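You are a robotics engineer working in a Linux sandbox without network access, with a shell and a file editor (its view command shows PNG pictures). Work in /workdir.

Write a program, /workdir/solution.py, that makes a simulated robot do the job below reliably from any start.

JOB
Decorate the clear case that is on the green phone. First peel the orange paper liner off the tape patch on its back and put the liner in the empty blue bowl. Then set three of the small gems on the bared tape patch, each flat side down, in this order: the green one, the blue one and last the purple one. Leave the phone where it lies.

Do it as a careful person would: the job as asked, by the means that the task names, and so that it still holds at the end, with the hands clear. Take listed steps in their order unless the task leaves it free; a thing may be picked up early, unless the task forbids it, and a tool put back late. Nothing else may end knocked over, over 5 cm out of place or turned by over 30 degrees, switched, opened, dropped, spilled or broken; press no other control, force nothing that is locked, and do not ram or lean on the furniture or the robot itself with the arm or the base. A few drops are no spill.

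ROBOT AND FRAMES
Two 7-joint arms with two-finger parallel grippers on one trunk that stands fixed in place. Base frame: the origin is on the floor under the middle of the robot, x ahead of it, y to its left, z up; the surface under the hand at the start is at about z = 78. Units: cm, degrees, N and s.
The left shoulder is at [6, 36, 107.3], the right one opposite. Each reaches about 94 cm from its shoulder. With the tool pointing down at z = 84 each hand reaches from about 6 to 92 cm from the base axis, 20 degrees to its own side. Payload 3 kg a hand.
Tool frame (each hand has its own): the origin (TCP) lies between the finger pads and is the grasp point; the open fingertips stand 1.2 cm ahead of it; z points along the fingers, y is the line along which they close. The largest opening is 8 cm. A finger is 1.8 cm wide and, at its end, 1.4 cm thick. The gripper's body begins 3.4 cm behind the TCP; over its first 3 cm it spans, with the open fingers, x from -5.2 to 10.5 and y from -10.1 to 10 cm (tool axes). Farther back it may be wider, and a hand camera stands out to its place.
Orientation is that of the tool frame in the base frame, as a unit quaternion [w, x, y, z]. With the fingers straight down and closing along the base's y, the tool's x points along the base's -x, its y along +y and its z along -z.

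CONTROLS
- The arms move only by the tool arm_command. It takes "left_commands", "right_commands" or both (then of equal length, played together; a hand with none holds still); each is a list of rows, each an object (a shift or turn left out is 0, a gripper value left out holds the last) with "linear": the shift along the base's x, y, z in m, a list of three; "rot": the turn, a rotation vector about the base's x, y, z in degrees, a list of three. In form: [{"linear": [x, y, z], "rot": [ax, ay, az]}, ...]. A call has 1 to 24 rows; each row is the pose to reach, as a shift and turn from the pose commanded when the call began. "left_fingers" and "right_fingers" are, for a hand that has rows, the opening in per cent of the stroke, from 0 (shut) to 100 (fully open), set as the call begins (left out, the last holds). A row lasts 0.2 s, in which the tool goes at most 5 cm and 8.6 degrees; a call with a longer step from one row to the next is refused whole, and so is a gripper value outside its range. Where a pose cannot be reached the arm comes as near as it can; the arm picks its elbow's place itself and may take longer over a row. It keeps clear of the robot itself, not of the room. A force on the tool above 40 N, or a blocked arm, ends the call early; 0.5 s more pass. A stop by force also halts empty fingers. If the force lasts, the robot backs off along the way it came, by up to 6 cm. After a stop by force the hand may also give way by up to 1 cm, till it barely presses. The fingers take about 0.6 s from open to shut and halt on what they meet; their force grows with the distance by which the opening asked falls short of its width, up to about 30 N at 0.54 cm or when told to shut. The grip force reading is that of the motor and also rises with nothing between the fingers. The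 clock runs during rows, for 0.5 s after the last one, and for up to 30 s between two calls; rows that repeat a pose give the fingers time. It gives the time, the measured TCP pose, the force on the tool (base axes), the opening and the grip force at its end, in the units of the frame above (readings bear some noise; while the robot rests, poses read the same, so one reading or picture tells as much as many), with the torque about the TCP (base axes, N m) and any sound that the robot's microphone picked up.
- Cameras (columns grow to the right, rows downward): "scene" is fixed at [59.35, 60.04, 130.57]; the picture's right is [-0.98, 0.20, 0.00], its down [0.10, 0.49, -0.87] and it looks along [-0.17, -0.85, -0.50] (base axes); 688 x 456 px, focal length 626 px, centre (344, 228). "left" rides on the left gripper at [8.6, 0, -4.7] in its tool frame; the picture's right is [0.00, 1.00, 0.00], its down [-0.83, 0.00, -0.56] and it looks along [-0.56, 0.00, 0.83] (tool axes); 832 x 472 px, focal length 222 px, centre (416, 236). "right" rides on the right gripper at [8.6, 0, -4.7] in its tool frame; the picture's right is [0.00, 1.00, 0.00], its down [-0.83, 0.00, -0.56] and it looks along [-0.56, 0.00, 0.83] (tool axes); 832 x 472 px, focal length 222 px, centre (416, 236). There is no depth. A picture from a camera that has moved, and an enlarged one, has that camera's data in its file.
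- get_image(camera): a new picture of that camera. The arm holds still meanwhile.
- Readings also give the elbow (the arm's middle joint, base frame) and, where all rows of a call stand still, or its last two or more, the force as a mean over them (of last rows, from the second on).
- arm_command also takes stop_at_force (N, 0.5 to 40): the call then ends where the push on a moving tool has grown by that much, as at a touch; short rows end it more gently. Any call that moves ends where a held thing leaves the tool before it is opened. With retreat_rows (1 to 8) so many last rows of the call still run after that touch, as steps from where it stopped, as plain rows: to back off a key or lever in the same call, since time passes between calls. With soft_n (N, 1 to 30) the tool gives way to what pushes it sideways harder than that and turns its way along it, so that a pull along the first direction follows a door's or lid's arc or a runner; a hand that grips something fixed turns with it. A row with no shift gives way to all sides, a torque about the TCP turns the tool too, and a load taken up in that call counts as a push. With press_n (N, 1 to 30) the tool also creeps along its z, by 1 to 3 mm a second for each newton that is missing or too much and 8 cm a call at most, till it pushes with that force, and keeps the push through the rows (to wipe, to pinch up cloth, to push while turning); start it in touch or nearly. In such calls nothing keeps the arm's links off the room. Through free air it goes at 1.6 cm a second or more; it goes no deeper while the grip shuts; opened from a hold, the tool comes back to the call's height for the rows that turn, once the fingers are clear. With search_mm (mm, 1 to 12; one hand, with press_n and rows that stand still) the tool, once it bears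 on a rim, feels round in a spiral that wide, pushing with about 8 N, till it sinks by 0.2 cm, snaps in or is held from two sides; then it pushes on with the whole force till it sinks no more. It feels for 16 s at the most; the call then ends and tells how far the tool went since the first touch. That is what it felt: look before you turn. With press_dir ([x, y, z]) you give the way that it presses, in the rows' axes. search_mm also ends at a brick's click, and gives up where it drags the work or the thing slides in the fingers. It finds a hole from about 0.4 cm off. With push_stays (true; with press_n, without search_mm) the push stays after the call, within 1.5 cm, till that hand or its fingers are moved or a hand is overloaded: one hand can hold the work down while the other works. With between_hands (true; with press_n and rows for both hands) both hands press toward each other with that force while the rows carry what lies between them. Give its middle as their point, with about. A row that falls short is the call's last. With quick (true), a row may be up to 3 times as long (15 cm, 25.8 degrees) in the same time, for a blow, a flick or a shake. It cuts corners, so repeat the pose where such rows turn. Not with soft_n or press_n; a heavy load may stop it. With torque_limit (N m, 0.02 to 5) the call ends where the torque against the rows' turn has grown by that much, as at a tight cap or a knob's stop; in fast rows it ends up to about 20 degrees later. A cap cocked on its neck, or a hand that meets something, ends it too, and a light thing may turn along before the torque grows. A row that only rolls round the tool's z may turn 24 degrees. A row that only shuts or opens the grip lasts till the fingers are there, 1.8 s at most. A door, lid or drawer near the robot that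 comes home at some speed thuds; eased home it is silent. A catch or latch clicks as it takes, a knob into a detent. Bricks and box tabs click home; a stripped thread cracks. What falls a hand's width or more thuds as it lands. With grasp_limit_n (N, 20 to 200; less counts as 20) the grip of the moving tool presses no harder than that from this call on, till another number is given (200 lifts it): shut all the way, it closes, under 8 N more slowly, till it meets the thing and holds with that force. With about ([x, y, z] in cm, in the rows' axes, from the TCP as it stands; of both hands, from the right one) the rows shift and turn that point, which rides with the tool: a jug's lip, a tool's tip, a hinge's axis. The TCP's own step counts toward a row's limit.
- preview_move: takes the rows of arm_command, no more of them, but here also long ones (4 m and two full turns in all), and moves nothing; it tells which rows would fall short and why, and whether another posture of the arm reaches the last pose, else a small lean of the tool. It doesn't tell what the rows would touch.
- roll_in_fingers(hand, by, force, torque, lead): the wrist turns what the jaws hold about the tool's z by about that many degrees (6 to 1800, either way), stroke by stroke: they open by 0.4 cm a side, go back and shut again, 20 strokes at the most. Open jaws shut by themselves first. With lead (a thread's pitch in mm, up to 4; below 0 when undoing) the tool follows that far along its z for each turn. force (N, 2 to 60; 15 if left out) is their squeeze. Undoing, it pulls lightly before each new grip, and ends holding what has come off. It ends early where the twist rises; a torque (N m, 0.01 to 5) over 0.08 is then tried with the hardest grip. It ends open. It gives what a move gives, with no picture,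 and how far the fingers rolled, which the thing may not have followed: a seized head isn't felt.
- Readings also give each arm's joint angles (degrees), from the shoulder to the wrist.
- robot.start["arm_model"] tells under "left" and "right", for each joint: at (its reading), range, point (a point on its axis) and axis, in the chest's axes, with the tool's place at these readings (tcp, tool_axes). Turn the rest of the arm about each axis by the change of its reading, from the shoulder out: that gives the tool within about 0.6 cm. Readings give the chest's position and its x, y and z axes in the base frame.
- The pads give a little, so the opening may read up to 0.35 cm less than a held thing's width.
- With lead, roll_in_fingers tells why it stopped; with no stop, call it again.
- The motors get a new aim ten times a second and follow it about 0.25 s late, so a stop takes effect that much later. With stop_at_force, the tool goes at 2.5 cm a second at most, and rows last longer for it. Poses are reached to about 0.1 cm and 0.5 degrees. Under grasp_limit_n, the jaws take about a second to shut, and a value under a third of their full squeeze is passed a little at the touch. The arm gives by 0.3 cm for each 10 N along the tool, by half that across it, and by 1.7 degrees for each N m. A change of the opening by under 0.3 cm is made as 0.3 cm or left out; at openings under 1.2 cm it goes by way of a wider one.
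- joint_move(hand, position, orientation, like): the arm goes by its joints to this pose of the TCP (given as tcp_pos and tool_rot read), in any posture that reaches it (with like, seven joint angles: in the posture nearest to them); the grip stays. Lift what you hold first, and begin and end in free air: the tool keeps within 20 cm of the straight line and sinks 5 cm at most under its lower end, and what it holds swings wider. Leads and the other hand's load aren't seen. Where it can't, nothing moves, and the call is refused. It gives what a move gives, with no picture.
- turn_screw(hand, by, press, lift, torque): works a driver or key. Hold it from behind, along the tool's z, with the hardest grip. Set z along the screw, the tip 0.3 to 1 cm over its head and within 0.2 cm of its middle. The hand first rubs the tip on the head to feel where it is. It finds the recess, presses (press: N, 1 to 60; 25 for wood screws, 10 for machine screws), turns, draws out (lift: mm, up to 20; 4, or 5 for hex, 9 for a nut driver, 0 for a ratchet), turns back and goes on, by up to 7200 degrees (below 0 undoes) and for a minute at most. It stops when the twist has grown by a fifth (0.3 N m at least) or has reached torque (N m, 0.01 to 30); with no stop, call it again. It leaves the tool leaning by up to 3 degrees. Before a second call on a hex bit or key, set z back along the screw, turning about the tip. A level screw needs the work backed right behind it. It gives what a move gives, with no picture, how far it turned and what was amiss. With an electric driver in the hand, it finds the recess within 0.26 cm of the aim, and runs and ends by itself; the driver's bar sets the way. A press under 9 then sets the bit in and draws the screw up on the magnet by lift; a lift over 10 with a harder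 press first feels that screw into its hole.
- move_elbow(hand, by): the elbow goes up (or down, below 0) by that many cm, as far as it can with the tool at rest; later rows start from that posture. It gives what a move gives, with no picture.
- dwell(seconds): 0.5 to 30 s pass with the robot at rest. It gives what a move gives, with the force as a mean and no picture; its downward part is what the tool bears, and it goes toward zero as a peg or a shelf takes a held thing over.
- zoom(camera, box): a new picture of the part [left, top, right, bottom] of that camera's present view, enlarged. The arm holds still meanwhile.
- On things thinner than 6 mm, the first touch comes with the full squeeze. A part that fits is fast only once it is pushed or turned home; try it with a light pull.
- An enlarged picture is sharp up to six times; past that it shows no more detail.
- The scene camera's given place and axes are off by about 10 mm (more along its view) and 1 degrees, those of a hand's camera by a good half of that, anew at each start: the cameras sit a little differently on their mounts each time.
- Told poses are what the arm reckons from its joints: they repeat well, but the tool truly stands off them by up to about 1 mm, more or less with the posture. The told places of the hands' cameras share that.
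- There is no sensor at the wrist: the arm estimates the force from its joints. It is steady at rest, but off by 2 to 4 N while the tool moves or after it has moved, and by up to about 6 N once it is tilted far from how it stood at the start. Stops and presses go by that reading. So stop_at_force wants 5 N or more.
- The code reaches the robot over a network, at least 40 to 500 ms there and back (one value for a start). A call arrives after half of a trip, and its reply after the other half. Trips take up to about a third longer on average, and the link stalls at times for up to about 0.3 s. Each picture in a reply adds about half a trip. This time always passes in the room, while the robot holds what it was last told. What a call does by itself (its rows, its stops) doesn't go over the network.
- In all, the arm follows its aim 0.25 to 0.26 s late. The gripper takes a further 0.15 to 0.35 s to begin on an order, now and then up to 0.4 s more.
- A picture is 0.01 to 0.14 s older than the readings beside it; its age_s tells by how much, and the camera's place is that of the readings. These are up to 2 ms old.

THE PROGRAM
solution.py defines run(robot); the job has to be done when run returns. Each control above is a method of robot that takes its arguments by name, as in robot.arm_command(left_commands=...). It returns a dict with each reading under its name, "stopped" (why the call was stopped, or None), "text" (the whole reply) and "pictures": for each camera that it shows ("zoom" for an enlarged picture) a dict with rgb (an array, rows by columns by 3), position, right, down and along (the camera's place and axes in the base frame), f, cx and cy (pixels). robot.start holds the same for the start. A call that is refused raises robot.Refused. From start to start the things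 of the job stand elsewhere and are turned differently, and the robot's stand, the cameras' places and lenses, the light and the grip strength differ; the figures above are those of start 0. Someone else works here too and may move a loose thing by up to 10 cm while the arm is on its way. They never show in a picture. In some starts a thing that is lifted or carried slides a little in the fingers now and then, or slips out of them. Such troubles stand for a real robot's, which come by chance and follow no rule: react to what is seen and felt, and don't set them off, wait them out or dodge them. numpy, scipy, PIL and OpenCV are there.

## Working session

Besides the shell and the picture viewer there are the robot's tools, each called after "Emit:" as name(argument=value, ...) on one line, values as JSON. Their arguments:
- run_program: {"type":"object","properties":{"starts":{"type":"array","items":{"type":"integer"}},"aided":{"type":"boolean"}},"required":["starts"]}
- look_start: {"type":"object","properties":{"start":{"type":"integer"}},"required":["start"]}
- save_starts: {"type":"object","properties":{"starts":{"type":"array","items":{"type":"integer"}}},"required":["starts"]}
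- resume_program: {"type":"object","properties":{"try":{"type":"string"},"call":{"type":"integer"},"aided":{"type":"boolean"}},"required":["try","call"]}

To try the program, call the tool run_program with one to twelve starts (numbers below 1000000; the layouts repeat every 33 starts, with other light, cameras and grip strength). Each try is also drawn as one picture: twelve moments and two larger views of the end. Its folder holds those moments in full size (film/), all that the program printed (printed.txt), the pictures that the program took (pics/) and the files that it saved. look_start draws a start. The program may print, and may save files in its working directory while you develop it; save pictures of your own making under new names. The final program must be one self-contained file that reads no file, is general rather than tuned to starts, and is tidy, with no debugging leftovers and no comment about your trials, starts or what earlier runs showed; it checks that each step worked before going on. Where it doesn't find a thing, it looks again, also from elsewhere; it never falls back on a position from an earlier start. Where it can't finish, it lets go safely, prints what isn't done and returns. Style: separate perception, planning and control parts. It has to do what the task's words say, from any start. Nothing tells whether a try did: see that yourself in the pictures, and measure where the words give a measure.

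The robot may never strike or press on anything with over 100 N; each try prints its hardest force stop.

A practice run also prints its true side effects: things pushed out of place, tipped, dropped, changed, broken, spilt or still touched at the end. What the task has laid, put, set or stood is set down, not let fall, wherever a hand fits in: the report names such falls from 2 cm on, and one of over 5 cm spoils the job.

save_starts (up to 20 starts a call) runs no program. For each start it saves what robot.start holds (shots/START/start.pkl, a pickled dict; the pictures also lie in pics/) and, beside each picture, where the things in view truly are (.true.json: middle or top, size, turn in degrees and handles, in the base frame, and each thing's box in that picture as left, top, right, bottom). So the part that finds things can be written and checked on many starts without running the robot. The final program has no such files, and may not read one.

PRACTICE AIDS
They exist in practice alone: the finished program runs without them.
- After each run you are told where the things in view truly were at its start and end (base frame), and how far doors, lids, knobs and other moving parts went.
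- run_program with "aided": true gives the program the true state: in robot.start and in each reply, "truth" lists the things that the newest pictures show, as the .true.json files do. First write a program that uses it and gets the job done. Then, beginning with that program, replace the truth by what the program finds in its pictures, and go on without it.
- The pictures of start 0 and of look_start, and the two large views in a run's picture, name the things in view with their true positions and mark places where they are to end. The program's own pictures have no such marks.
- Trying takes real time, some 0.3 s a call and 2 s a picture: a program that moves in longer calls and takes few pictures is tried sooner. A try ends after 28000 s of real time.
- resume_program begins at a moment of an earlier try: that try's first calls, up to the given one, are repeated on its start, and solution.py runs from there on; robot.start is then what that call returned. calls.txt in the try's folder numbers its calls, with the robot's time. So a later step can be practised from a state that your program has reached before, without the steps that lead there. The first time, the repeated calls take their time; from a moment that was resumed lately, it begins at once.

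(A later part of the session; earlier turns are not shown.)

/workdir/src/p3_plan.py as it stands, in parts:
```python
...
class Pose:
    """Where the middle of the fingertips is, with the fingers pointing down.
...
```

Emit:
run_program(starts=[2,14,27,17,10,6], aided=true)

```text
start 2: the program ran to its end; ended at 374 s after 207 calls; force stops 0; side effects: none; picture: runs/028_start2/film.png
truly, at the start (base frame, cm): orange tape liner middle [63.6, -0.1, 79.0], its own corners [[58.1, 2.1, 79.0], [58.5, -3.0, 79.0], [69.0, -2.2, 79.0], [68.6, 2.9, 79.0]], 100% lying open; soaking bowl middle [36.2, -4.7, 81.0], turned 3.0 degrees; flat-back gem middle [65.1, -13.8, 78.2], turned 76.0 degrees; taped case back top [63.7, 0.0, 79.0], turned -86.0 degrees; flat-back gem middle [50.4, 15.4, 78.2], turned -138.0 degrees; flat-back gem middle [34.4, 6.6, 78.2], turned 9.0 degrees; bead bowl middle [69.0, 36.0, 80.8], turned -90.0 degrees; spoon middle [55.5, 36.0, 78.9], turned -82.0 degrees; water bead pouch middle [64.7, 11.4, 78.6]; dry beads jar lid middle [86.0, 39.0, 83.0], turned -90.0 degrees; denim phone case middle [67.0, -33.5, 78.9], turned -89.0 degrees; charging pad middle [88.0, 23.5, 78.4], turned -90.0 degrees; dry beads jar middle [86.0, 39.0, 80.6], turned -90.0 degrees; clear phone case middle [64.9, 0.1, 78.5], turned -86.0 degrees; phone middle [64.9, 0.1, 78.5], turned -86.0 degrees; yellow backdrop board middle [66.5, -38.5, 78.2], turned -91.0 degrees
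truly, at the end (base frame, cm): orange tape liner middle [36.1, -4.8, 80.2], its own corners [[33.4, -2.4, 80.1], [33.5, -2.5, 78.9], [37.7, -9.8, 80.9], [41.3, -6.3, 81.1]], 65% lying open; soaking bowl middle [36.2, -4.7, 81.0], turned 3.0 degrees; flat-back gem middle [60.6, -0.3, 79.3], turned 59.0 degrees; taped case back top [63.6, -0.2, 79.0], turned -87.0 degrees; flat-back gem middle [63.4, -0.3, 79.3], turned -142.0 degrees; flat-back gem middle [66.2, 0.1, 79.3], turned -67.0 degrees; loaded glue stick middle [64.8, -66.4, 90.7], slid to 0.0 (shut 0.0, open 4.6); denim pocket middle [62.2, -46.1, 78.6], its own corners [[58.0, -42.6, 78.5], [57.3, -48.6, 78.5], [62.2, -49.8, 78.8], [63.1, -42.6, 78.7]], 77% lying open; spoon middle [55.5, 36.0, 78.9], turned -82.0 degrees; glue gun plug middle [55.0, -79.2, 93.4], turned 180.0 degrees; glue gun switch middle [70.6, -65.4, 89.0], slid to -0.0 (shut 0.0, open 0.8); yellow backdrop board middle [66.5, -38.5, 78.2], turned -91.0 degrees; glue gun middle [68.2, -65.8, 84.2], turned 10.0 degrees; bead bowl middle [69.0, 36.0, 80.8], turned -90.0 degrees; denim phone case middle [67.0, -33.5, 78.9], turned -89.0 degrees; glue gun trigger middle [69.2, -65.6, 82.7], slid to -0.0 (shut 0.0, open 1.1)
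truly, parts that move: loaded glue stick slides from 0 (shut) to 46 (open) mm: 0 at the start, 0 to 0 on the way, 0 at the end; rubber roll turns from 0 (shut) to 360 (open) degrees: 0 at the start, 0 to 0 on the way, 0 at the end; glue gun switch slides from 0 (shut) to 8 (open) mm: -0 at the start, -0 to -0 on the way, -0 at the end; phone power key slides from 0 (shut) to 0 (open) mm: -0 at the start, -0 to -0 on the way, -0 at the end; power key cover slides from 0 (shut) to 1 (open) mm: -0 at the start, -0 to -0 on the way, -0 at the end; glue gun trigger slides from 0 (shut) to 11 (open) mm: -0 at the start, -0 to -0 on the way, -0 at the end; kitchen scale tare button slides from 0 (shut) to 2 (open) mm: -0 at the start, -0 to -0 on the way, -0 at the end
Trying again: the jaws did not keep their opening.
The liner is in the bowl and the three gems are on the tape.

start 14: the program ran to its end; ended at 624 s after 369 calls; force stops 0; side effects: none; picture: runs/028_start14/film.png
truly, at the start (base frame, cm): orange tape liner middle [58.6, 4.9, 79.0], its own corners [[53.1, 7.1, 79.0], [53.5, 2.0, 79.0], [64.0, 2.8, 79.0], [63.6, 7.9, 79.0]], 100% lying open; soaking bowl middle [38.9, 11.2, 81.0], turned -68.0 degrees; flat-back gem middle [62.4, -10.2, 78.2], turned 16.0 degrees; taped case back top [58.7, 5.0, 79.0], turned -86.0 degrees; flat-back gem middle [24.5, 19.8, 78.2], turned -154.0 degrees; flat-back gem middle [42.0, 0.0, 78.2], turned -71.0 degrees; bead bowl middle [64.0, 41.0, 80.8], turned -90.0 degrees; spoon middle [50.5, 41.0, 78.9], turned -82.0 degrees; water bead pouch middle [59.7, 16.4, 78.6]; denim phone case middle [62.0, -28.5, 78.9], turned -89.0 degrees; dry beads jar lid middle [81.0, 44.0, 83.0],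 turned -90.0 degrees; dry beads jar middle [81.0, 44.0, 80.6], turned -90.0 degrees; charging pad middle [83.0, 28.5, 78.4], turned -90.0 degrees; yellow backdrop board middle [61.5, -33.5, 78.2], turned -91.0 degrees; clear phone case middle [59.9, 5.1, 78.5], turned -86.0 degrees; phone middle [59.9, 5.1, 78.5], turned -86.0 degrees
truly, at the end (base frame, cm): orange tape liner middle [38.8, 11.3, 80.5], its own corners [[36.6, 7.5, 81.1], [36.6, 7.1, 79.9], [43.3, 14.1, 80.8], [39.3, 16.6, 81.2]], 61% lying open; soaking bowl middle [38.9, 11.2, 81.0], turned -68.0 degrees; flat-back gem middle [55.7, 4.7, 79.3], turned -73.0 degrees; taped case back top [58.6, 5.0, 79.0], turned -86.0 degrees; flat-back gem middle [58.7, 4.9, 79.3], turned -176.0 degrees; flat-back gem middle [61.6, 5.0, 79.3], turned -27.0 degrees; loaded glue stick middle [59.8, -61.4, 90.7], slid to 0.0 (shut 0.0, open 4.6); spoon middle [50.5, 41.0, 78.9], turned -82.0 degrees; glue gun plug middle [50.0, -74.2, 93.4], turned 180.0 degrees; glue gun switch middle [65.6, -60.4, 89.0], slid to -0.0 (shut 0.0, open 0.8); denim pocket middle [57.2, -41.1, 78.6], its own corners [[53.0, -37.6, 78.5], [52.3, -43.6, 78.5], [57.2, -44.8, 78.8], [58.1, -37.6, 78.7]], 77% lying open; glue gun middle [63.2, -60.8, 84.2], turned 10.0 degrees; bead bowl middle [64.0, 41.0, 80.8], turned -90.0 degrees; glue gun trigger middle [64.2, -60.6, 82.7], slid to -0.0 (shut 0.0, open 1.1); glue gun cord middle [52.2, -70.5, 80.7]; yellow backdrop board middle [61.5, -33.5, 78.2], turned -91.0 degrees
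truly, parts that move: loaded glue stick slides from 0 (shut) to 46 (open) mm: 0 at the start, 0 to 0 on the way, 0 at the end; glue gun switch slides from 0 (shut) to 8 (open) mm: -0 at the start, -0 to -0 on the way, -0 at the end; glue gun trigger slides from 0 (shut) to 11 (open) mm: -0 at the start, -0 to -0 on the way, -0 at the end; rubber roll turns from 0 (shut) to 360 (open) degrees: 0 at the start, 0 to 0 on the way, 0 at the end; phone power key slides from 0 (shut) to 0 (open) mm: -0 at the start, -0 to -0 on the way, -0 at the end; power key cover slides from 0 (shut) to 1 (open) mm: -0 at the start, -0 to -0 on the way, -0 at the end; kitchen scale tare button slides from 0 (shut) to 2 (open) mm: -0 at the start, -0 to -0 on the way, -0 at the end; volume up key cover slides from 0 (shut) to 1 (open) mm: -0 at the start, -0 to -0 on the way, -0 at the end
Trying again: the jaws did not keep their opening.
Trying again: the jaws did not keep their opening.
Trying again: the fingers did not hold the gem.
Trying again: the jaws did not keep their opening.
Trying again: the fingers did not hold the gem.
Trying again: the jaws did not keep their opening.
Trying again: the jaws did not keep their opening.
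Trying again: the jaws did not keep their opening.
The liner is in the bowl and the three gems are on the tape.

start 27: the program ran to its end; ended at 416 s after 205 calls; force stops 0; side effects: none; picture: runs/028_start27/film.png
truly, at the start (base frame, cm): orange tape liner middle [63.6, 4.9, 79.0], its own corners [[58.2, 7.1, 79.0], [58.5, 2.0, 79.0], [69.0, 2.8, 79.0], [68.6, 7.9, 79.0]], 100% lying open; soaking bowl middle [34.6, -1.3, 81.0], turned 85.0 degrees; flat-back gem middle [56.7, -3.6, 78.2], turned 16.0 degrees; taped case back top [63.7, 5.0, 79.0], turned -86.0 degrees; flat-back gem middle [49.9, 25.8, 78.2], turned -71.0 degrees; flat-back gem middle [28.8, 9.0, 78.2], turned -123.0 degrees; denim phone case middle [67.0, -28.5, 78.9], turned -89.0 degrees; yellow backdrop board middle [66.5, -33.5, 78.2], turned -91.0 degrees; spoon middle [55.5, 41.0, 78.9], turned -82.0 degrees; bead bowl middle [69.0, 41.0, 80.8], turned -90.0 degrees; clear phone case middle [64.9, 5.1, 78.5], turned -86.0 degrees; phone middle [64.9, 5.1, 78.5], turned -86.0 degrees; denim pocket middle [62.2, -41.2, 78.6], its own corners [[58.0, -37.6, 78.5], [57.3, -43.6, 78.5], [62.2, -44.8, 78.8], [63.1, -37.6, 78.7]], 77% lying open; brass jeans button middle [72.0, -41.5, 78.6], turned -90.0 degrees; flat-back gem middle [87.1, -13.2, 78.6], turned -39.0 degrees; flat-back gem middle [88.5, -17.3, 78.6], turned -90.0 degrees
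truly, at the end (base frame, cm): orange tape liner middle [34.4, -1.1, 80.4], its own corners [[32.5, 2.5, 81.6], [31.9, 2.2, 79.7], [34.2, -6.3, 80.2], [38.8, -4.2, 80.3]], 67% lying open; soaking bowl middle [34.6, -1.3, 81.0], turned 85.0 degrees; flat-back gem middle [60.2, 4.7, 79.3], turned 58.0 degrees; taped case back top [63.2, 4.9, 79.0], turned -87.0 degrees; flat-back gem middle [63.0, 4.9, 79.3], turned -57.0 degrees; flat-back gem middle [66.0, 5.0, 79.3], turned 147.0 degrees; loaded glue stick middle [64.8, -61.4, 90.7], slid to 0.0 (shut 0.0, open 4.6); spoon middle [55.5, 41.0, 78.9], turned -82.0 degrees; glue gun plug middle [55.0, -74.2, 93.4], turned 180.0 degrees; denim pocket middle [62.2, -41.2, 78.6], its own corners [[58.0, -37.6, 78.5], [57.3, -43.6, 78.5], [62.2, -44.8, 78.8], [63.1, -37.6, 78.7]], 77% lying open; glue gun switch middle [70.6, -60.4, 89.0], slid to -0.0 (shut 0.0, open 0.8); glue gun middle [68.2, -60.8, 84.2], turned 10.0 degrees; bead bowl middle [69.0, 41.0, 80.8], turned -90.0 degrees; glue gun cord middle [57.2, -70.5, 80.7]; glue gun trigger middle [69.2, -60.7, 82.7], slid to -0.0 (shut 0.0, open 1.1); yellow backdrop board middle [66.5, -33.5, 78.2], turned -91.0 degrees
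truly, parts that move: loaded glue stick slides from 0 (shut) to 46 (open) mm: 0 at the start, 0 to 0 on the way, 0 at the end; glue gun trigger slides from 0 (shut) to 11 (open) mm: -0 at the start, -0 to -0 on the way, -0 at the end; rubber roll turns from 0 (shut) to 360 (open) degrees: 0 at the start, 0 to 0 on the way, 0 at the end; glue gun switch slides from 0 (shut) to 8 (open) mm: -0 at the start, -0 to -0 on the way, -0 at the end; phone power key slides from 0 (shut) to 0 (open) mm: -0 at the start, -0 to -0 on the way, -0 at the end; power key cover slides from 0 (shut) to 1 (open) mm: -0 at the start, -0 to -0 on the way, -0 at the end; phone volume down key slides from 0 (shut) to 0 (open) mm: -0 at the start, -0 to -0 on the way, -0 at the end; phone volume up key slides from 0 (shut) to 0 (open) mm: -0 at the start, -0 to -0 on the way, -0 at the end
Trying again: the fingers did not hold the gem.
The liner is in the bowl and the three gems are on the tape.

start 17: the program ran to its end; ended at 303 s after 192 calls; force stops 1, the hardest at 40 N; side effects: none; picture: runs/028_start17/film.png
truly, at the start (base frame, cm): orange tape liner middle [68.6, 9.9, 79.0], its own corners [[63.2, 12.1, 79.0], [63.5, 7.0, 79.0], [74.0, 7.8, 79.0], [73.6, 12.9, 79.0]], 100% lying open; soaking bowl middle [38.9, 14.8, 81.0], turned 119.0 degrees; flat-back gem middle [79.7, -3.1, 78.2], turned -8.0 degrees; taped case back top [68.7, 10.0, 79.0], turned -86.0 degrees; flat-back gem middle [45.7, 41.0, 78.2], turned 172.0 degrees; flat-back gem middle [52.9, 1.7, 78.2], turned 157.0 degrees; spoon middle [60.5, 46.0, 78.9], turned -82.0 degrees; bead bowl middle [74.0, 46.0, 80.8], turned -90.0 degrees; clear phone case middle [69.9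, 10.1, 78.5], turned -86.0 degrees; phone middle [69.9, 10.1, 78.5], turned -86.0 degrees; water bead pouch middle [69.7, 21.4, 78.6]; denim phone case middle [72.0, -23.5, 78.9], turned -89.0 degrees; yellow backdrop board middle [71.5, -28.5, 78.2], turned -91.0 degrees; denim pocket middle [67.2, -36.2, 78.6], its own corners [[63.0, -32.6, 78.5], [62.3, -38.6, 78.5], [67.2, -39.8, 78.8], [68.1, -32.6, 78.7]], 77% lying open; kitchen scale tare button middle [71.4, 73.5, 79.9], slid to -0.0 (shut 0.0, open 0.2); dry beads jar lid middle [91.0, 49.0, 83.0], turned -90.0 degrees
truly, at the end (base frame, cm): orange tape liner middle [38.9, 15.0, 80.1], its own corners [[35.8, 17.8, 81.2], [34.1, 16.5, 80.4], [40.9, 10.1, 80.6], [44.1, 13.9, 80.6]], 80% lying open; soaking bowl middle [38.9, 14.8, 81.0], turned 119.0 degrees; flat-back gem middle [65.6, 9.5, 79.3], turned -31.0 degrees; taped case back top [68.6, 9.7, 79.0], turned -86.0 degrees; flat-back gem middle [68.5, 9.7, 79.3], turned 170.0 degrees; flat-back gem middle [71.4, 9.9, 79.3], turned -165.0 degrees; glue gun plug middle [60.0, -69.2, 93.4], turned 180.0 degrees; loaded glue stick middle [69.8, -56.4, 90.7], slid to 0.0 (shut 0.0, open 4.6); spoon middle [60.5, 46.0, 78.9], turned -82.0 degrees; glue gun cord middle [62.2, -65.5, 80.7]; glue gun switch middle [75.6, -55.4, 89.0], slid to -0.0 (shut 0.0, open 0.8); glue gun middle [73.2, -55.8, 84.2], turned 10.0 degrees; denim pocket middle [67.2, -36.2, 78.6], its own corners [[63.0, -32.6, 78.5], [62.3, -38.6, 78.5], [67.2, -39.8, 78.8], [68.1, -32.6, 78.7]], 77% lying open; glue gun trigger middle [74.2, -55.7, 82.7], slid to -0.0 (shut 0.0, open 1.1); bead bowl middle [74.0, 46.0, 80.8], turned -90.0 degrees; silicone mat middle [75.0, -55.5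, 78.1], turned -80.0 degrees
truly, parts that move: kitchen scale tare button slides from 0 (shut) to 2 (open) mm: -0 at the start, -0 to -0 on the way, -0 at the end; loaded glue stick slides from 0 (shut) to 46 (open) mm: 0 at the start, 0 to 0 on the way, 0 at the end; glue gun switch slides from 0 (shut) to 8 (open) mm: -0 at the start, -0 to -0 on the way, -0 at the end; glue gun trigger slides from 0 (shut) to 11 (open) mm: -0 at the start, -0 to -0 on the way, -0 at the end; rubber roll turns from 0 (shut) to 360 (open) degrees: 0 at the start, 0 to 0 on the way, 0 at the end; phone power key slides from 0 (shut) to 0 (open) mm: -0 at the start, -0 to -0 on the way, -0 at the end; phone volume up key slides from 0 (shut) to 0 (open) mm: -0 at the start, -0 to -0 on the way, -0 at the end; phone volume down key slides from 0 (shut) to 0 (open) mm: -0 at the start, -0 to -0 on the way, -0 at the end
The liner is in the bowl and the three gems are on the tape.

start 10: the program ran to its end; ended at 254 s after 197 calls; force stops 0; side effects: none; picture: runs/028_start10/film.png
truly, at the start (base frame, cm): orange tape liner middle [68.6, 4.9, 79.0], its own corners [[63.2, 7.1, 79.0], [63.5, 2.0, 79.0], [74.0, 2.8, 79.0], [73.6, 7.9, 79.0]], 100% lying open; soaking bowl middle [40.0, -7.0, 81.0], turned -3.0 degrees; flat-back gem middle [79.9, -7.7, 78.2], turned 61.0 degrees; taped case back top [68.7, 5.0, 79.0], turned -86.0 degrees; flat-back gem middle [59.5, 25.4, 78.2], turned 160.0 degrees; flat-back gem middle [36.3, 9.7, 78.2], turned -42.0 degrees; spoon middle [60.5, 41.0, 78.9], turned -82.0 degrees; denim phone case middle [72.0, -28.5, 78.9], turned -89.0 degrees; yellow backdrop board middle [71.5, -33.5, 78.2], turned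 -91.0 degrees; denim pocket middle [67.2, -41.2, 78.6], its own corners [[63.0, -37.6, 78.5], [62.3, -43.6, 78.5], [67.2, -44.8, 78.8], [68.1, -37.6, 78.7]], 77% lying open; bead bowl middle [74.0, 41.0, 80.8], turned -90.0 degrees; water bead pouch middle [69.7, 16.4, 78.6]; brass jeans button middle [77.0, -41.5, 78.6], turned -90.0 degrees; clear phone case middle [69.9, 5.1, 78.5], turned -86.0 degrees; phone middle [69.9, 5.1, 78.5], turned -86.0 degrees; loaded glue stick middle [69.8, -61.4, 90.7], slid to 0.0 (shut 0.0, open 4.6)
truly, at the end (base frame, cm): orange tape liner middle [40.3, -6.3, 80.8], its own corners [[38.7, -2.9, 82.6], [37.5, -2.5, 80.5], [39.4, -10.9, 78.7], [44.0, -10.1, 80.5]], 59% lying open; soaking bowl middle [40.0, -7.0, 81.0], turned -3.0 degrees; flat-back gem middle [86.0, -8.8, 78.2], turned 62.0 degrees; taped case back top [68.5, 4.8, 79.0], turned -87.0 degrees; flat-back gem middle [59.5, 25.4, 78.2], turned 160.0 degrees; flat-back gem middle [36.3, 9.7, 78.2], turned -42.0 degrees; glue gun plug middle [60.0, -74.2, 93.4], turned 180.0 degrees; spoon middle [60.5, 41.0, 78.9], turned -82.0 degrees; loaded glue stick middle [69.8, -61.4, 90.7], slid to 0.0 (shut 0.0, open 4.6); denim pocket middle [67.2, -41.2, 78.6], its own corners [[63.0, -37.6, 78.5], [62.3, -43.6, 78.5], [67.2, -44.8, 78.8], [68.1, -37.6, 78.7]], 77% lying open; glue gun switch middle [75.6, -60.4, 89.0], slid to -0.0 (shut 0.0, open 0.8); glue gun cord middle [62.2, -70.5, 80.7]; glue gun middle [73.2, -60.8, 84.2], turned 10.0 degrees; bead bowl middle [74.0, 41.0, 80.8], turned -90.0 degrees; glue gun trigger middle [74.2, -60.7, 82.7], slid to -0.0 (shut 0.0, open 1.1); yellow backdrop board middle [71.5, -33.5, 78.2], turned -91.0 degrees
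truly, parts that move: loaded glue stick slides from 0 (shut) to 46 (open) mm: 0 at the start, 0 to 0 on the way, 0 at the end; glue gun switch slides from 0 (shut) to 8 (open) mm: -0 at the start, -0 to -0 on the way, -0 at the end; glue gun trigger slides from 0 (shut) to 11 (open) mm: -0 at the start, -0 to -0 on the way, -0 at the end; rubber roll turns from 0 (shut) to 360 (open) degrees: 0 at the start, 0 to 0 on the way, 0 at the end; phone power key slides from 0 (shut) to 0 (open) mm: -0 at the start, -0 to -0 on the way, -0 at the end; phone volume down key slides from 0 (shut) to 0 (open) mm: -0 at the start, -0 to -0 on the way, -0 at the end; phone volume up key slides from 0 (shut) to 0 (open) mm: -0 at the start, -0 to -0 on the way, -0 at the end; volume down key cover slides from 0 (shut) to 1 (open) mm: -0 at the start, -0 to -0 on the way, -0 at the end
Trying again: the fingers did not hold the gem.
Trying again: the green gem has moved.
Trying again: the green gem cannot be reached.
Trying again: the green gem cannot be reached.
Trying again: the green gem cannot be reached.
Trying again: the green gem cannot be reached.
Trying again: the green gem cannot be reached.
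Gave up: the green gem cannot be reached. Not done: set the green gem on the tape; set the blue gem on the tape; set the purple gem on the tape.

start 6: the program ran to its end; ended at 542 s after 276 calls; force stops 0; side effects: none; picture: runs/028_start6/film.png
truly, at the start (base frame, cm): orange tape liner middle [73.6, 4.9, 79.0], its own corners [[68.2, 7.1, 79.0], [68.5, 2.0, 79.0], [79.0, 2.8, 79.0], [78.6, 7.9, 79.0]], 100% lying open; soaking bowl middle [46.8, -30.2, 81.0], turned -144.0 degrees; flat-back gem middle [62.0, -7.9, 78.2], turned -59.0 degrees; taped case back top [73.7, 5.0, 79.0], turned -86.0 degrees; flat-back gem middle [53.3, 31.5, 78.2], turned -3.0 degrees; flat-back gem middle [43.4, 18.2, 78.2], turned -90.0 degrees; denim phone case middle [77.0, -28.5, 78.9], turned -89.0 degrees; spoon middle [65.5, 41.0, 78.9], turned -82.0 degrees; yellow backdrop board middle [76.5, -33.5, 78.2], turned -91.0 degrees; denim pocket middle [72.2, -41.2, 78.6], its own corners [[68.0, -37.6, 78.5], [67.3, -43.6, 78.5], [72.2, -44.8, 78.8], [73.1, -37.6, 78.7]], 77% lying open; water bead pouch middle [74.7, 16.4, 78.6]; bead bowl middle [79.0, 41.0, 80.8], turned -90.0 degrees; brass jeans button middle [82.0, -41.5, 78.6], turned -90.0 degrees; clear phone case middle [74.9, 5.1, 78.5], turned -86.0 degrees; phone middle [74.9, 5.1, 78.5], turned -86.0 degrees; loaded glue stick middle [74.8, -61.4, 90.7], slid to 0.0 (shut 0.0, open 4.6)
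truly, at the end (base frame, cm): orange tape liner middle [47.2, -30.1, 81.3], its own corners [[45.8, -27.1, 78.8], [45.5, -26.9, 78.7], [47.5, -34.8, 79.9], [51.7, -32.2, 81.2]], 64% lying open; soaking bowl middle [46.8, -30.2, 81.0], turned -144.0 degrees; flat-back gem middle [70.5, 4.7, 79.3], turned -81.0 degrees; taped case back top [73.5, 4.9, 79.0], turned -86.0 degrees; flat-back gem middle [73.3, 5.0, 79.3], turned 5.0 degrees; flat-back gem middle [76.3, 5.1, 79.3], turned 5.0 degrees; glue gun plug middle [65.0, -74.2, 93.4], turned 180.0 degrees; spoon middle [65.5, 41.0, 78.9], turned -82.0 degrees; loaded glue stick middle [74.8, -61.4, 90.7], slid to 0.0 (shut 0.0, open 4.6); denim pocket middle [72.2, -41.2, 78.6], its own corners [[68.0, -37.6, 78.5], [67.3, -43.6, 78.5], [72.2, -44.8, 78.8], [73.1, -37.6, 78.7]], 77% lying open; glue gun cord middle [67.2, -70.5, 80.7]; glue gun middle [78.2, -60.8, 84.2], turned 10.0 degrees; glue gun switch middle [80.6, -60.4, 89.0], slid to -0.0 (shut 0.0, open 0.8); bead bowl middle [79.0, 41.0, 80.8], turned -90.0 degrees; glue gun trigger middle [79.2, -60.7, 82.7], slid to -0.0 (shut 0.0, open 1.1); yellow backdrop board middle [76.5, -33.5, 78.2], turned -91.0 degrees
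truly, parts that move: loaded glue stick slides from 0 (shut) to 46 (open) mm: 0 at the start, 0 to 0 on the way, 0 at the end; glue gun switch slides from 0 (shut) to 8 (open) mm: -0 at the start, -0 to -0 on the way, -0 at the end; rubber roll turns from 0 (shut) to 360 (open) degrees: 0 at the start, 0 to 0 on the way, 0 at the end; phone power key slides from 0 (shut) to 0 (open) mm: -0 at the start, -0 to -0 on the way, -0 at the end; power key cover slides from 0 (shut) to 1 (open) mm: -0 at the start, -0 to -0 on the way, -0 at the end; glue gun trigger slides from 0 (shut) to 11 (open) mm: -0 at the start, -0 to -0 on the way, -0 at the end; kitchen scale tare button slides from 0 (shut) to 2 (open) mm: -0 at the start, -0 to -0 on the way, -0 at the end
Trying again: the jaws did not keep their opening.
Trying again: the jaws did not keep their opening.
Trying again: the fingers did not hold the gem.
Trying again: the jaws did not keep their opening.
The liner is in the bowl and the three gems are on the tape.
```

```bash
cd /workdir; cat > tmp/gl.sh <<'EOF'
#!/bin/bash
awk '/> take_gem/{f=1} /> carry_gem|TROUBLE in set_gem/{f=0; print} /^GEM/{print} f' $1/log.txt | sed -E 's/^ +[0-9.]+ //; s/: the force on the tool changed.*/ TOUCH/; s/: the commanded.*//; s/Pose.*yaw=(-?[0-9]+)\.[0-9]*, lean=(-?[0-9]+\.?[0-9]?).*/\1 \2/' | cut -c1-140
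EOF
chmod +x tmp/gl.sh; tmp/gl.sh runs/028_start14 | head -75; echo; tmp/gl.sh runs/028_start10 | head -30;  grep -B3 -A3 "a force\|above 40" runs/028_start17/log.txt | cut -c1-200
```

```text
GEM green [ 62.37 -10.4 ] err fwd/side -0.11 -0.17 tilt 0
GEM green [ 62.38 -10.38] err fwd/side -0.1 -0.15 tilt 0
> take_gem ['right', 24 0.0
r n2   -> 62.35,-10.37,80.01 y24 l0.1 gap 2.68 gf 0.0 F [0.9, 0.0, 0.9]  
r n3  {'stop_at_force': 8} -> 62.35,-10.34,78.91 y24 l0.1 gap 2.68 gf 0.1 F [0.2, 0.8, 0.8]  
r n24  {'stop_at_force': 5} -> 62.40,-10.36,77.97 y25 l-0.2 gap 2.68 gf 0.0 F [0.8, -0.6, 1.3] ight hand) TOUCH
r n4  {'press_n': 4} -> 62.41,-10.37,77.95 y25 l-0.1 gap 2.66 gf 0.0 F [0.3, -0.7, 3.9]  
r n4 op2.35  -> 62.42,-10.39,77.94 y25 l-0.2 gap 2.38 gf 0.2 F [0.6, -1.1, 3.9]  
r n4 op2.00  -> 62.42,-10.38,77.94 y25 l-0.2 gap 1.99 gf 0.3 F [0.1, -0.6, 4.1]  
r n4 op1.65  -> 62.42,-10.37,77.94 y25 l-0.2 gap 1.69 gf 0.3 F [0.3, -0.7, 4.3]  
r n4 op2.05  -> 62.42,-10.37,77.94 y25 l-0.2 gap 2.08 gf 0.0 F [0.4, -0.8, 4.3]  
r n7   -> 62.37,-10.41,78.45 y24 l-0.2 gap 2.09 gf 0.0 F [0.2, -0.3, 0.3]  
r n2   -> 62.35,-10.36,78.67 y24 l0.3 gap 2.09 gf 0.0 F [-0.2, -0.2, 0.5]  
r n4 op2.07  -> 62.35,-10.36,78.65 y24 l0.3 gap 2.09 gf 0.0 F [-0.2, -0.1, 0.4]  
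r n4 op1.42  -> 62.35,-10.36,78.65 y24 l0.3 gap 1.58 gf 0.1 F [-0.2, -0.2, 0.4]  
r n4 op1.55  -> 62.35,-10.36,78.65 y24 l0.3 gap 1.58 gf 0.1 F [-0.2, -0.2, 0.4]  
r n4 op2.07  -> 62.35,-10.36,78.65 y24 l0.3 gap 2.09 gf 0.0 F [-0.3, -0.2, 0.4]  
r n4 op1.42  -> 62.35,-10.36,78.65 y24 l0.3 gap 1.58 gf 0.2 F [-0.3, -0.2, 0.4]  
r n4 op1.51  -> 62.35,-10.36,78.65 y24 l0.3 gap 1.58 gf 0.1 F [-0.2, -0.2, 0.5]  
TROUBLE in take_gem the jaws did not keep their opening
TROUBLE in set_gem the jaws did not keep their opening
GEM green [ 62.37 -10.42] err fwd/side -0.07 -0.1 tilt 0
GEM green [ 62.37 -10.42] err fwd/side -0.02 -0.12 tilt 0
> take_gem ['right', -5 0.0
r n2   -> 62.33,-10.39,80.07 y-6 l0.1 gap 2.69 gf 0.1 F [-0.3, -0.2, 1.0]  
r n3  {'stop_at_force': 8} -> 62.35,-10.50,78.81 y-6 l0.1 gap 2.69 gf 0.1 F [0.9, 0.4, 1.7]  
r n24  {'stop_at_force': 5} -> 62.39,-10.38,77.95 y-6 l-0.2 gap 2.69 gf 0.1 F [-0.9, -1.0, 1.0] ight hand) TOUCH
r n4  {'press_n': 4} -> 62.40,-10.36,77.94 y-6 l-0.2 gap 2.68 gf 0.2 F [-1.5, -1.4, 3.2]  
r n4 op2.35  -> 62.40,-10.34,77.93 y-6 l-0.2 gap 2.38 gf 0.1 F [-1.2, -0.6, 3.0]  
r n4 op2.00  -> 62.39,-10.33,77.95 y-6 l-0.2 gap 1.98 gf 0.2 F [-1.2, -0.6, 3.2]  
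r n4 op1.65  -> 62.37,-10.40,77.93 y-6 l-0.2 gap 1.68 gf 0.0 F [-1.4, -1.1, 3.4]  
r n4 op2.05  -> 62.36,-10.40,77.93 y-6 l-0.2 gap 2.06 gf 0.0 F [-0.8, -0.5, 3.3]  
r n7   -> 62.36,-10.39,78.46 y-6 l-0.2 gap 2.08 gf 0.0 F [-0.9, 0.3, -0.2]  
r n2   -> 62.40,-10.38,78.60 y-6 l0.2 gap 2.08 gf 0.0 F [-0.7, 0.4, 0.6]  
r n4 op2.05  -> 62.38,-10.39,78.59 y-6 l0.1 gap 2.08 gf 0.0 F [-0.7, 0.5, 0.5]  
r n4 op1.40  -> 62.38,-10.39,78.59 y-6 l0.1 gap 1.58 gf 0.1 F [-0.6, 0.5, 0.5]  
r n4 op1.53  -> 62.38,-10.39,78.59 y-6 l0.1 gap 1.58 gf 0.0 F [-0.6, 0.3, 0.5]  
r n4 op2.05  -> 62.38,-10.39,78.59 y-6 l0.1 gap 2.08 gf 0.1 F [-0.6, 0.3, 0.5]  
r n4 op1.40  -> 62.38,-10.39,78.59 y-6 l0.1 gap 1.58 gf 0.0 F [-0.6, 0.4, 0.5]  
r n4 op1.49  -> 62.38,-10.39,78.59 y-6 l0.1 gap 1.58 gf 0.1 F [-0.7, 0.4, 0.5]  
TROUBLE in take_gem the jaws did not keep their opening
TROUBLE in set_gem the jaws did not keep their opening
GEM green [ 62.38 -10.47] err fwd/side -0.09 -0.14 tilt 0
GEM green [ 62.4  -10.46] err fwd/side -0.13 -0.1 tilt 0
> take_gem ['right', 54 0.0
r n2   -> 62.39,-10.39,79.97 y54 l-0.2 gap 2.68 gf 0.0 F [-0.2, -0.4, 1.5]  
r n3  {'stop_at_force': 8} -> 62.43,-10.42,78.86 y54 l-0.1 gap 2.68 gf 0.1 F [0.0, -0.2, 1.9]  
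r n24  {'stop_at_force': 5} -> 62.42,-10.48,77.96 y54 l-0.2 gap 2.66 gf 0.0 F [0.3, 0.2, 1.8] ight hand) TOUCH
r n4  {'press_n': 4} -> 62.44,-10.48,77.95 y54 l-0.1 gap 2.66 gf 0.1 F [0.4, 0.1, 4.3]  
r n4 op2.35  -> 62.40,-10.45,77.96 y54 l-0.2 gap 2.39 gf 0.6 F [-0.6, 0.4, 4.1]  
r n4 op2.00  -> 62.44,-10.49,77.96 y54 l-0.1 gap 1.99 gf 0.2 F [-0.3, 0.1, 4.6]  
r n4 op1.65  -> 62.40,-10.46,77.97 y54 l-0.2 gap 1.72 gf 0.5 F [-1.6, 0.1, 4.6]  
r n4 op2.05  -> 62.42,-10.48,77.97 y54 l-0.2 gap 2.0 gf 0.0 F [-0.1, -0.7, 4.4]  
r n7   -> 62.43,-10.54,78.52 y55 l0.2 gap 2.02 gf 0.1 F [0.1, -0.7, 1.5]  
r n2   -> 62.36,-10.47,78.48 y55 l0.2 gap 2.02 gf 0.0 F [0.2, -0.6, 1.6]  
r n2   -> 62.43,-10.38,78.68 y54 l0.3 gap 2.02 gf 0.1 F [0.2, -0.4, 0.8]  
r n4 op2.03  -> 62.42,-10.38,78.71 y54 l0.3 gap 2.02 gf 0.1 F [0.3, -0.3, 0.8]  
r n4 op1.38  -> 62.42,-10.38,78.71 y54 l-0.4 gap 1.51 gf 0.0 F [-0.1, -0.3, 1.3]  
r n4 op1.51  -> 62.42,-10.38,78.72 y54 l-0.4 gap 1.51 gf 0.1 F [0.0, -0.3, 1.2]  
r n4   -> 62.38,-10.52,78.27 y55 l0.3 gap 1.51 gf 0.0 F [-0.3, 0.9, 1.1]  
r n15   -> 62.41,-10.51,77.93 y55 l0.1 gap 1.52 gf 0.7 F [-1.4, 0.0, 6.3]  
r n2   -> 62.41,-10.51,77.93 y55 l0.1 gap 1.52 gf 0.3 F [-1.5, 0.0, 6.2]  
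r n9   -> 62.39,-10.41,80.15 y54 l0.0 gap 1.52 gf 0.3 F [-0.5, 0.5, -0.7]  
TROUBLE in take_gem the fingers did not hold the gem
TROUBLE in set_gem the fingers did not hold the gem
GEM green [ 62.27 -10.83] err fwd/side -0.12 -0.2 tilt 0
GEM green [ 62.27 -10.77] err fwd/side 0.07 -0.16 tilt 0
> take_gem ['right', -35 0.0
r n2   -> 62.37,-10.76,80.06 y-36 l0.1 gap 2.72 gf 0.1 F [0.0, 0.9, 0.7]  
r n3  {'stop_at_force': 8} -> 62.21,-10.76,78.87 y-36 l0.0 gap 2.72 gf 0.1 F [0.5, 0.1, 2.5]  
r n24  {'stop_at_force': 5} -> 62.26,-10.80,77.95 y-36 l0.0 gap 2.72 gf 0.1 F [-0.4, -1.1, 2.2] ight hand) TOUCH
r n4  {'press_n': 4} -> 62.27,-10.79,77.95 y-36 l0.0 gap 2.72 gf 0.1 F [-0.4, -1.2, 4.4]  
r n4 op2.35  -> 62.27,-10.79,77.94 y-36 l-0.1 gap 2.32 gf 0.1 F [-0.4, -1.2, 4.7]  
r n4 op2.00  -> 62.27,-10.79,77.94 y-36 l-0.1 gap 2.04 gf 0.7 F [-0.4, -1.2, 4.7]  
r n4 op1.65  -> 62.27,-10.78,77.94 y-36 l-0.1 gap 1.64 gf 0.2 F [-0.5, -1.2, 4.7]  

GEM green [79.88 -7.84] err fwd/side -0.07 -0.12 tilt 0
GEM green [79.88 -7.81] err fwd/side -0.06 -0.1 tilt 0
> take_gem ['right', 20 1.4
r n2   -> 79.86,-7.81,79.89 y21 l1.5 gap 2.7 gf 0.0 F [1.0, 0.5, 0.5]  
r n2  {'stop_at_force': 8} -> 79.85,-7.81,78.95 y21 l1.0 gap 2.7 gf 0.1 F [1.2, 0.3, 2.1]  
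r n24  {'stop_at_force': 5} -> 79.91,-7.87,77.89 y21 l1.2 gap 2.7 gf 0.1 F [2.0, 0.0, 3.2]  
r n14  {'stop_at_force': 5} -> 79.90,-7.86,77.90 y21 l1.5 gap 2.7 gf 0.0 F [1.9, -0.1, 1.2] ght hand) TOUCH
r n4  {'press_n': 4} -> 79.91,-7.84,77.89 y21 l1.6 gap 2.74 gf 0.3 F [2.3, -1.5, 4.0]  
r n4 op2.35  -> 79.86,-7.79,77.88 y21 l1.6 gap 2.33 gf 0.1 F [1.2, -0.4, 4.8]  
r n4 op2.00  -> 79.87,-7.79,77.88 y21 l1.5 gap 2.04 gf 1.0 F [1.1, -0.2, 4.9]  
r n4 op1.65  -> 79.87,-7.78,77.88 y21 l1.5 gap 1.66 gf 0.7 F [1.1, 0.2, 5.1]  
r n4 op2.05  -> 79.86,-7.78,77.89 y21 l1.5 gap 2.04 gf 0.0 F [1.9, 0.7, 1.2]  
r n7   -> 79.86,-7.81,78.33 y21 l1.5 gap 2.04 gf 0.1 F [2.1, 0.8, 1.4]  
r n3   -> 79.89,-7.80,78.57 y21 l1.5 gap 2.04 gf 0.0 F [1.8, 1.1, 1.0]  
r n4 op2.07  -> 79.88,-7.79,78.57 y21 l1.5 gap 2.04 gf 0.0 F [1.8, 1.1, 1.0]  
r n4 op1.42  -> 79.88,-7.79,78.57 y21 l1.5 gap 1.44 gf 0.1 F [1.7, 1.0, 0.8]  
r n4 op1.55  -> 79.88,-7.79,78.57 y21 l1.5 gap 1.44 gf 0.1 F [1.7, 0.9, 1.0]  
r n3   -> 79.88,-7.81,78.23 y21 l1.5 gap 1.44 gf 0.1 F [1.8, 0.3, 0.2]  
r n15   -> 79.88,-7.80,77.89 y21 l1.5 gap 1.44 gf 0.1 F [0.4, 0.4, 4.6]  
r n2   -> 79.88,-7.80,77.89 y21 l1.5 gap 1.44 gf 0.0 F [0.3, 0.5, 4.7]  
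r n9   -> 79.85,-7.87,80.13 y21 l1.4 gap 1.44 gf 0.0 F [0.7, 1.2, 0.7]  
TROUBLE in take_gem the fingers did not hold the gem
TROUBLE in set_gem the fingers did not hold the gem
TROUBLE in set_gem the green gem has moved
GEM green [85.92 -8.92] err fwd/side -0.11 -0.09 tilt 0
TROUBLE in set_gem the green gem cannot be reached
GEM green [85.94 -8.91] err fwd/side -0.1 -0.09 tilt 0
TROUBLE in set_gem the green gem cannot be reached
GEM green [85.94 -8.9 ] err fwd/side -0.09 -0.08 tilt 0
TROUBLE in set_gem the green gem cannot be reached
```

```bash
cd /workdir && for s in 2 14 27 17 10 6; do echo "== $s peel by $(grep '> peel_liner' runs/028_start$s/log.txt)"; grep -E "op1\.(3|4[0-2])|^TROUBLE in take" runs/028_start$s/log.txt | sed -E 's/^ +[0-9.]+ //; s/->.* y/y/; s/ F .*//; s/ n4//; s/TROUBLE in take_gem/!!/' | tr '\n' ';'; echo; done; grep -B4 -A4 "40 N\|above" runs/028_start17/log.txt | cut -c1-200; grep -n "stop" runs/028_start17/calls.txt | head -0; tmp/gl.sh runs/028_start27 | grep -B22 -A3 "TROUBLE in take"
```

```text
== 2 peel by > peel_liner ['left']
r op1.42  y21 l0.1 gap 1.45 gf 0.0;l op1.42  y-25 l-0.1 gap 1.57 gf 0.1;l op1.42  y-25 l-0.1 gap 1.57 gf 0.1;!! the jaws did not keep their opening;l op1.40  y5 l0.1 gap 1.42 gf 0.0;r op1.42  y67 l0.1 gap 1.43 gf 0.0;
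== 14 peel by > peel_liner ['right']
r op1.42  y24 l0.3 gap 1.58 gf 0.1;r op1.42  y24 l0.3 gap 1.58 gf 0.2;!! the jaws did not keep their opening;r op1.40  y-6 l0.1 gap 1.58 gf 0.1;r op1.40  y-6 l0.1 gap 1.58 gf 0.0;!! the jaws did not keep their opening;r op1.38  y54 l-0.4 gap 1.51 gf 0.0;!! the fingers did not hold the gem;r op1.36  y-36 l0.2 gap 1.24 gf 0.1;r op1.36  y-36 l0.2 gap 1.24 gf 0.1;!! the jaws did not keep their opening;r op1.36  y84 l0.2 gap 1.27 gf 0.0;r op1.36  y84 l0.2 gap 1.46 gf 0.1;r op1.42  y91 l-0.2 gap 1.55 gf 0.1;!! the fingers did not hold the gem;r op1.40  y22 l0.4 gap 1.57 gf 0.2;r op1.40  y22 l0.4 gap 1.57 gf 0.1;!! the jaws did not keep their opening;r op1.38  y-8 l0.1 gap 1.26 gf 0.0;r op1.38  y-8 l0.1 gap 1.26 gf 0.0;!! the jaws did not keep their opening;r op1.36  y91 l-0.2 gap 1.25 gf 0.0;r op1.36  y91 l0.2 gap 1.25 gf 0.0;!! the jaws did not keep their opening;r op1.36  y22 l0.3 gap 1.25 gf 0.0;r op1.36  y22 l0.3 gap 1.38 gf 0.0;l op1.42  y-45 l0.0 gap 1.44 gf 0.0;
== 27 peel by > peel_liner ['left']
l op1.42  y-38 l-0.0 gap 1.36 gf 0.1;l op1.42  y-13 l-0.5 gap 1.39 gf 0.0;r op1.42  y-27 l9.2 gap 1.45 gf 0.1;!! the fingers did not hold the gem;r op1.40  y93 l0.0 gap 1.41 gf 0.0;
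== 17 peel by > peel_liner ['left']
r op1.42  y24 l6.0 gap 1.39 gf 0.0;l op1.42  y7 l0.0 gap 1.46 gf 0.1;l op1.42  y-36 l-0.4 gap 1.43 gf 0.1;
== 10 peel by > peel_liner ['left']
r op1.42  y21 l1.5 gap 1.44 gf 0.1;!! the fingers did not hold the gem;
== 6 peel by > peel_liner ['left']
r op1.42  y26 l-0.0 gap 1.39 gf 0.1;r op1.42  y26 l-0.0 gap 1.39 gf 0.1;l op1.42  y-6 l-0.2 gap 1.42 gf 0.0;l op1.42  y-26 l0.1 gap 1.58 gf 0.1;l op1.42  y-26 l0.1 gap 1.58 gf 0.1;!! the jaws did not keep their opening;l op1.40  y5 l-0.1 gap 1.58 gf 0.1;l op1.40  y5 l-0.1 gap 1.58 gf 0.0;!! the jaws did not keep their opening;l op1.38  y-56 l0.1 gap 1.52 gf 0.0;!! the fingers did not hold the gem;l op1.36  y35 l-0.0 gap 1.52 gf 0.0;l op1.36  y35 l-0.0 gap 1.52 gf 0.0;!! the jaws did not keep their opening;l op1.36  y-85 l0.3 gap 1.32 gf 0.1;
> take_gem ['left', Pose(x=45.74797445227767, y=40.95365305570242, z=78.0, yaw=7.039727871402364, lean=0.0)]
  192.3 l n2   -> 45.79,41.00,79.97 y7 l0.0 gap 2.65 gf 0.1 F [0.3, 0.1, 1.6]  
  193.4 l n3  {'stop_at_force': 8} -> 45.70,40.94,78.94 y7 l0.0 gap 2.65 gf 0.1 F [0.0, 0.2, 0.6]  
  198.6 l n24  {'stop_at_force': 5} -> 45.73,40.95,78.05 y7 l0.0 gap 2.67 gf 0.1 F [-0.1, -0.5, 0.4] eft hand): the force on the tool changed by as much as was asked; the  
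  200.1 l n4  {'press_n': 4} -> 45.77,40.93,78.05 y7 l0.0 gap 2.65 gf 0.1 F [0.3, -0.1, 0.4] ft hand): the force on the tool passed its limit at 40 N (the readings 
  201.4 l n4 op2.35  -> 45.76,40.93,78.05 y7 l0.0 gap 2.36 gf 0.1 F [0.4, -0.2, 0.3]  
  202.8 l n4 op2.00  -> 45.76,40.93,78.05 y7 l0.0 gap 1.96 gf 0.0 F [0.3, -0.2, 0.2]  
  204.2 l n4 op1.65  -> 45.76,40.93,78.05 y7 l0.0 gap 1.67 gf 0.1 F [0.2, -0.3, 0.3]  
  205.5 l n4 op2.05  -> 45.76,40.93,78.05 y7 l0.0 gap 2.06 gf 0.1 F [0.1, -0.3, 0.3]  
l n8   -> 49.84,25.81,80.19 y-13 l-0.1 gap 1.47 gf 2.8 F [-1.6, -2.5, 1.5]  
> carry_gem ['left']
GEM purple [28.8   9.02] err fwd/side 0.02 0.01 tilt 0
GEM purple [28.77  9.01] err fwd/side -0.03 -0.0 tilt 0
> take_gem ['right', -26 9.0
r n2   -> 28.74,9.02,79.96 y-27 l8.7 gap 2.75 gf 0.1 F [0.9, -0.5, 0.1]  
r n3  {'stop_at_force': 8} -> 28.78,8.97,78.86 y-27 l8.8 gap 2.75 gf 0.1 F [1.5, 0.0, 1.9]  
r n24  {'stop_at_force': 5} -> 28.76,8.99,78.11 y-27 l9.3 gap 2.75 gf 0.1 F [0.9, 0.7, 1.5] ight hand) TOUCH
r n4  {'press_n': 4} -> 28.77,9.01,78.10 y-27 l9.2 gap 2.75 gf 0.6 F [1.1, 0.3, 4.2]  
r n4 op2.35  -> 28.77,9.01,78.10 y-27 l9.2 gap 2.35 gf 0.9 F [0.8, -0.2, 4.5]  
r n4 op2.00  -> 28.77,9.01,78.10 y-27 l9.2 gap 1.99 gf 0.6 F [0.9, -0.2, 4.6]  
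r n4 op1.65  -> 28.77,9.01,78.10 y-27 l9.1 gap 1.64 gf 0.7 F [1.0, -0.2, 4.6]  
r n4 op2.05  -> 28.77,9.03,78.10 y-27 l9.1 gap 2.04 gf 0.1 F [1.1, 0.2, 4.6]  
r n7   -> 28.75,8.96,78.58 y-27 l9.1 gap 2.04 gf 0.1 F [0.1, 1.7, 1.5]  
r n2   -> 28.80,9.03,78.82 y-26 l9.2 gap 2.04 gf 0.1 F [1.1, 1.2, 0.5]  
r n4 op2.07  -> 28.79,9.02,78.80 y-26 l9.2 gap 2.04 gf 0.1 F [1.2, 1.2, 0.4]  
r n4 op1.42  -> 28.79,9.02,78.80 y-27 l9.2 gap 1.45 gf 0.1 F [1.2, 1.3, 0.4]  
r n4 op1.55  -> 28.79,9.02,78.80 y-27 l9.2 gap 1.45 gf 0.2 F [1.2, 1.2, 0.2]  
r n4   -> 28.78,8.97,78.42 y-27 l9.0 gap 1.45 gf 0.0 F [0.6, 0.3, 1.6]  
r n15   -> 28.78,9.06,78.07 y-27 l8.6 gap 1.47 gf 0.1 F [1.7, -1.1, 5.7]  
r n2   -> 28.78,9.06,78.07 y-27 l8.6 gap 1.47 gf 0.3 F [1.8, -1.1, 5.9]  
r n8   -> 28.77,8.99,80.29 y-26 l9.1 gap 1.45 gf 0.3 F [1.3, 0.6, -1.0]  
TROUBLE in take_gem the fingers did not hold the gem
TROUBLE in set_gem the fingers did not hold the gem
GEM purple [28.99  9.05] err fwd/side 0.04 0.03 tilt 0
GEM purple [29.02  9.02] err fwd/side 0.02 -0.02 tilt 0
```

```bash
cd /workdir && ls runs/028_start17; grep -n "40 N" -r runs/028_start17/*.txt | cut -c1-600 | head; grep -n " 19[6-9]\.\| 20[0-2]\." runs/028_start17/calls.txt | cut -c1-300 | head; python3 - <<'EOF'
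import pickle
s=pickle.load(open('/workdir/shots/0/start.pkl','rb'))
import json
print(json.dumps(s['arm_model']['right'])[:1500])
EOF
```

```text
calls.txt
film
film.png
log.txt
pics
printed.txt
solution.py
runs/028_start17/log.txt:142:  200.1 l n4  {'press_n': 4} -> 45.77,40.93,78.05 y7 l0.0 gap 2.65 gf 0.1 F [0.3, -0.1, 0.4] ft hand): the force on the tool passed its limit at 40 N (the readings 
131:131 198.6 s arm_command
132:132 200.1 s arm_command
133:133 201.4 s arm_command
134:134 202.8 s arm_command
{"at": [8.01, -10.99, 5.63, 140.43, 1.4, 50.5, 12.65], "range": [[-164.0, 164.0], [-99.0, 99.0], [-164.0, 164.0], [6.0, 174.0], [-164.0, 164.0], [-33.0, 179.0], [-209.0, 119.0]], "point": [[6.0, -36.0, 0.0], [6.0, -36.0, 0.0], [0.03, -36.84, 31.02], [7.9, -34.92, 32.59], [41.89, -27.08, 14.53], [41.89, -27.08, 14.53], [50.48, -25.15, 3.84]], "axis": [[0.0, 0.0, 1.0], [-0.1393, 0.9903, 0.0], [-0.1888, -0.0266, 0.9817], [-0.2339, 0.9721, -0.0187], [0.7531, 0.169, -0.6359], [-0.2188, 0.9758, 0.0002], [0.0002, 0.0002, -1.0]], "slides": [false, false, false, false, false, false, false], "tcp": [50.48, -25.15, -6.16], "tool_axes": [[-1.0, 0.0002, -0.0002], [0.0002, 1.0, 0.0002], [0.0002, 0.0002, -1.0]]}
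```

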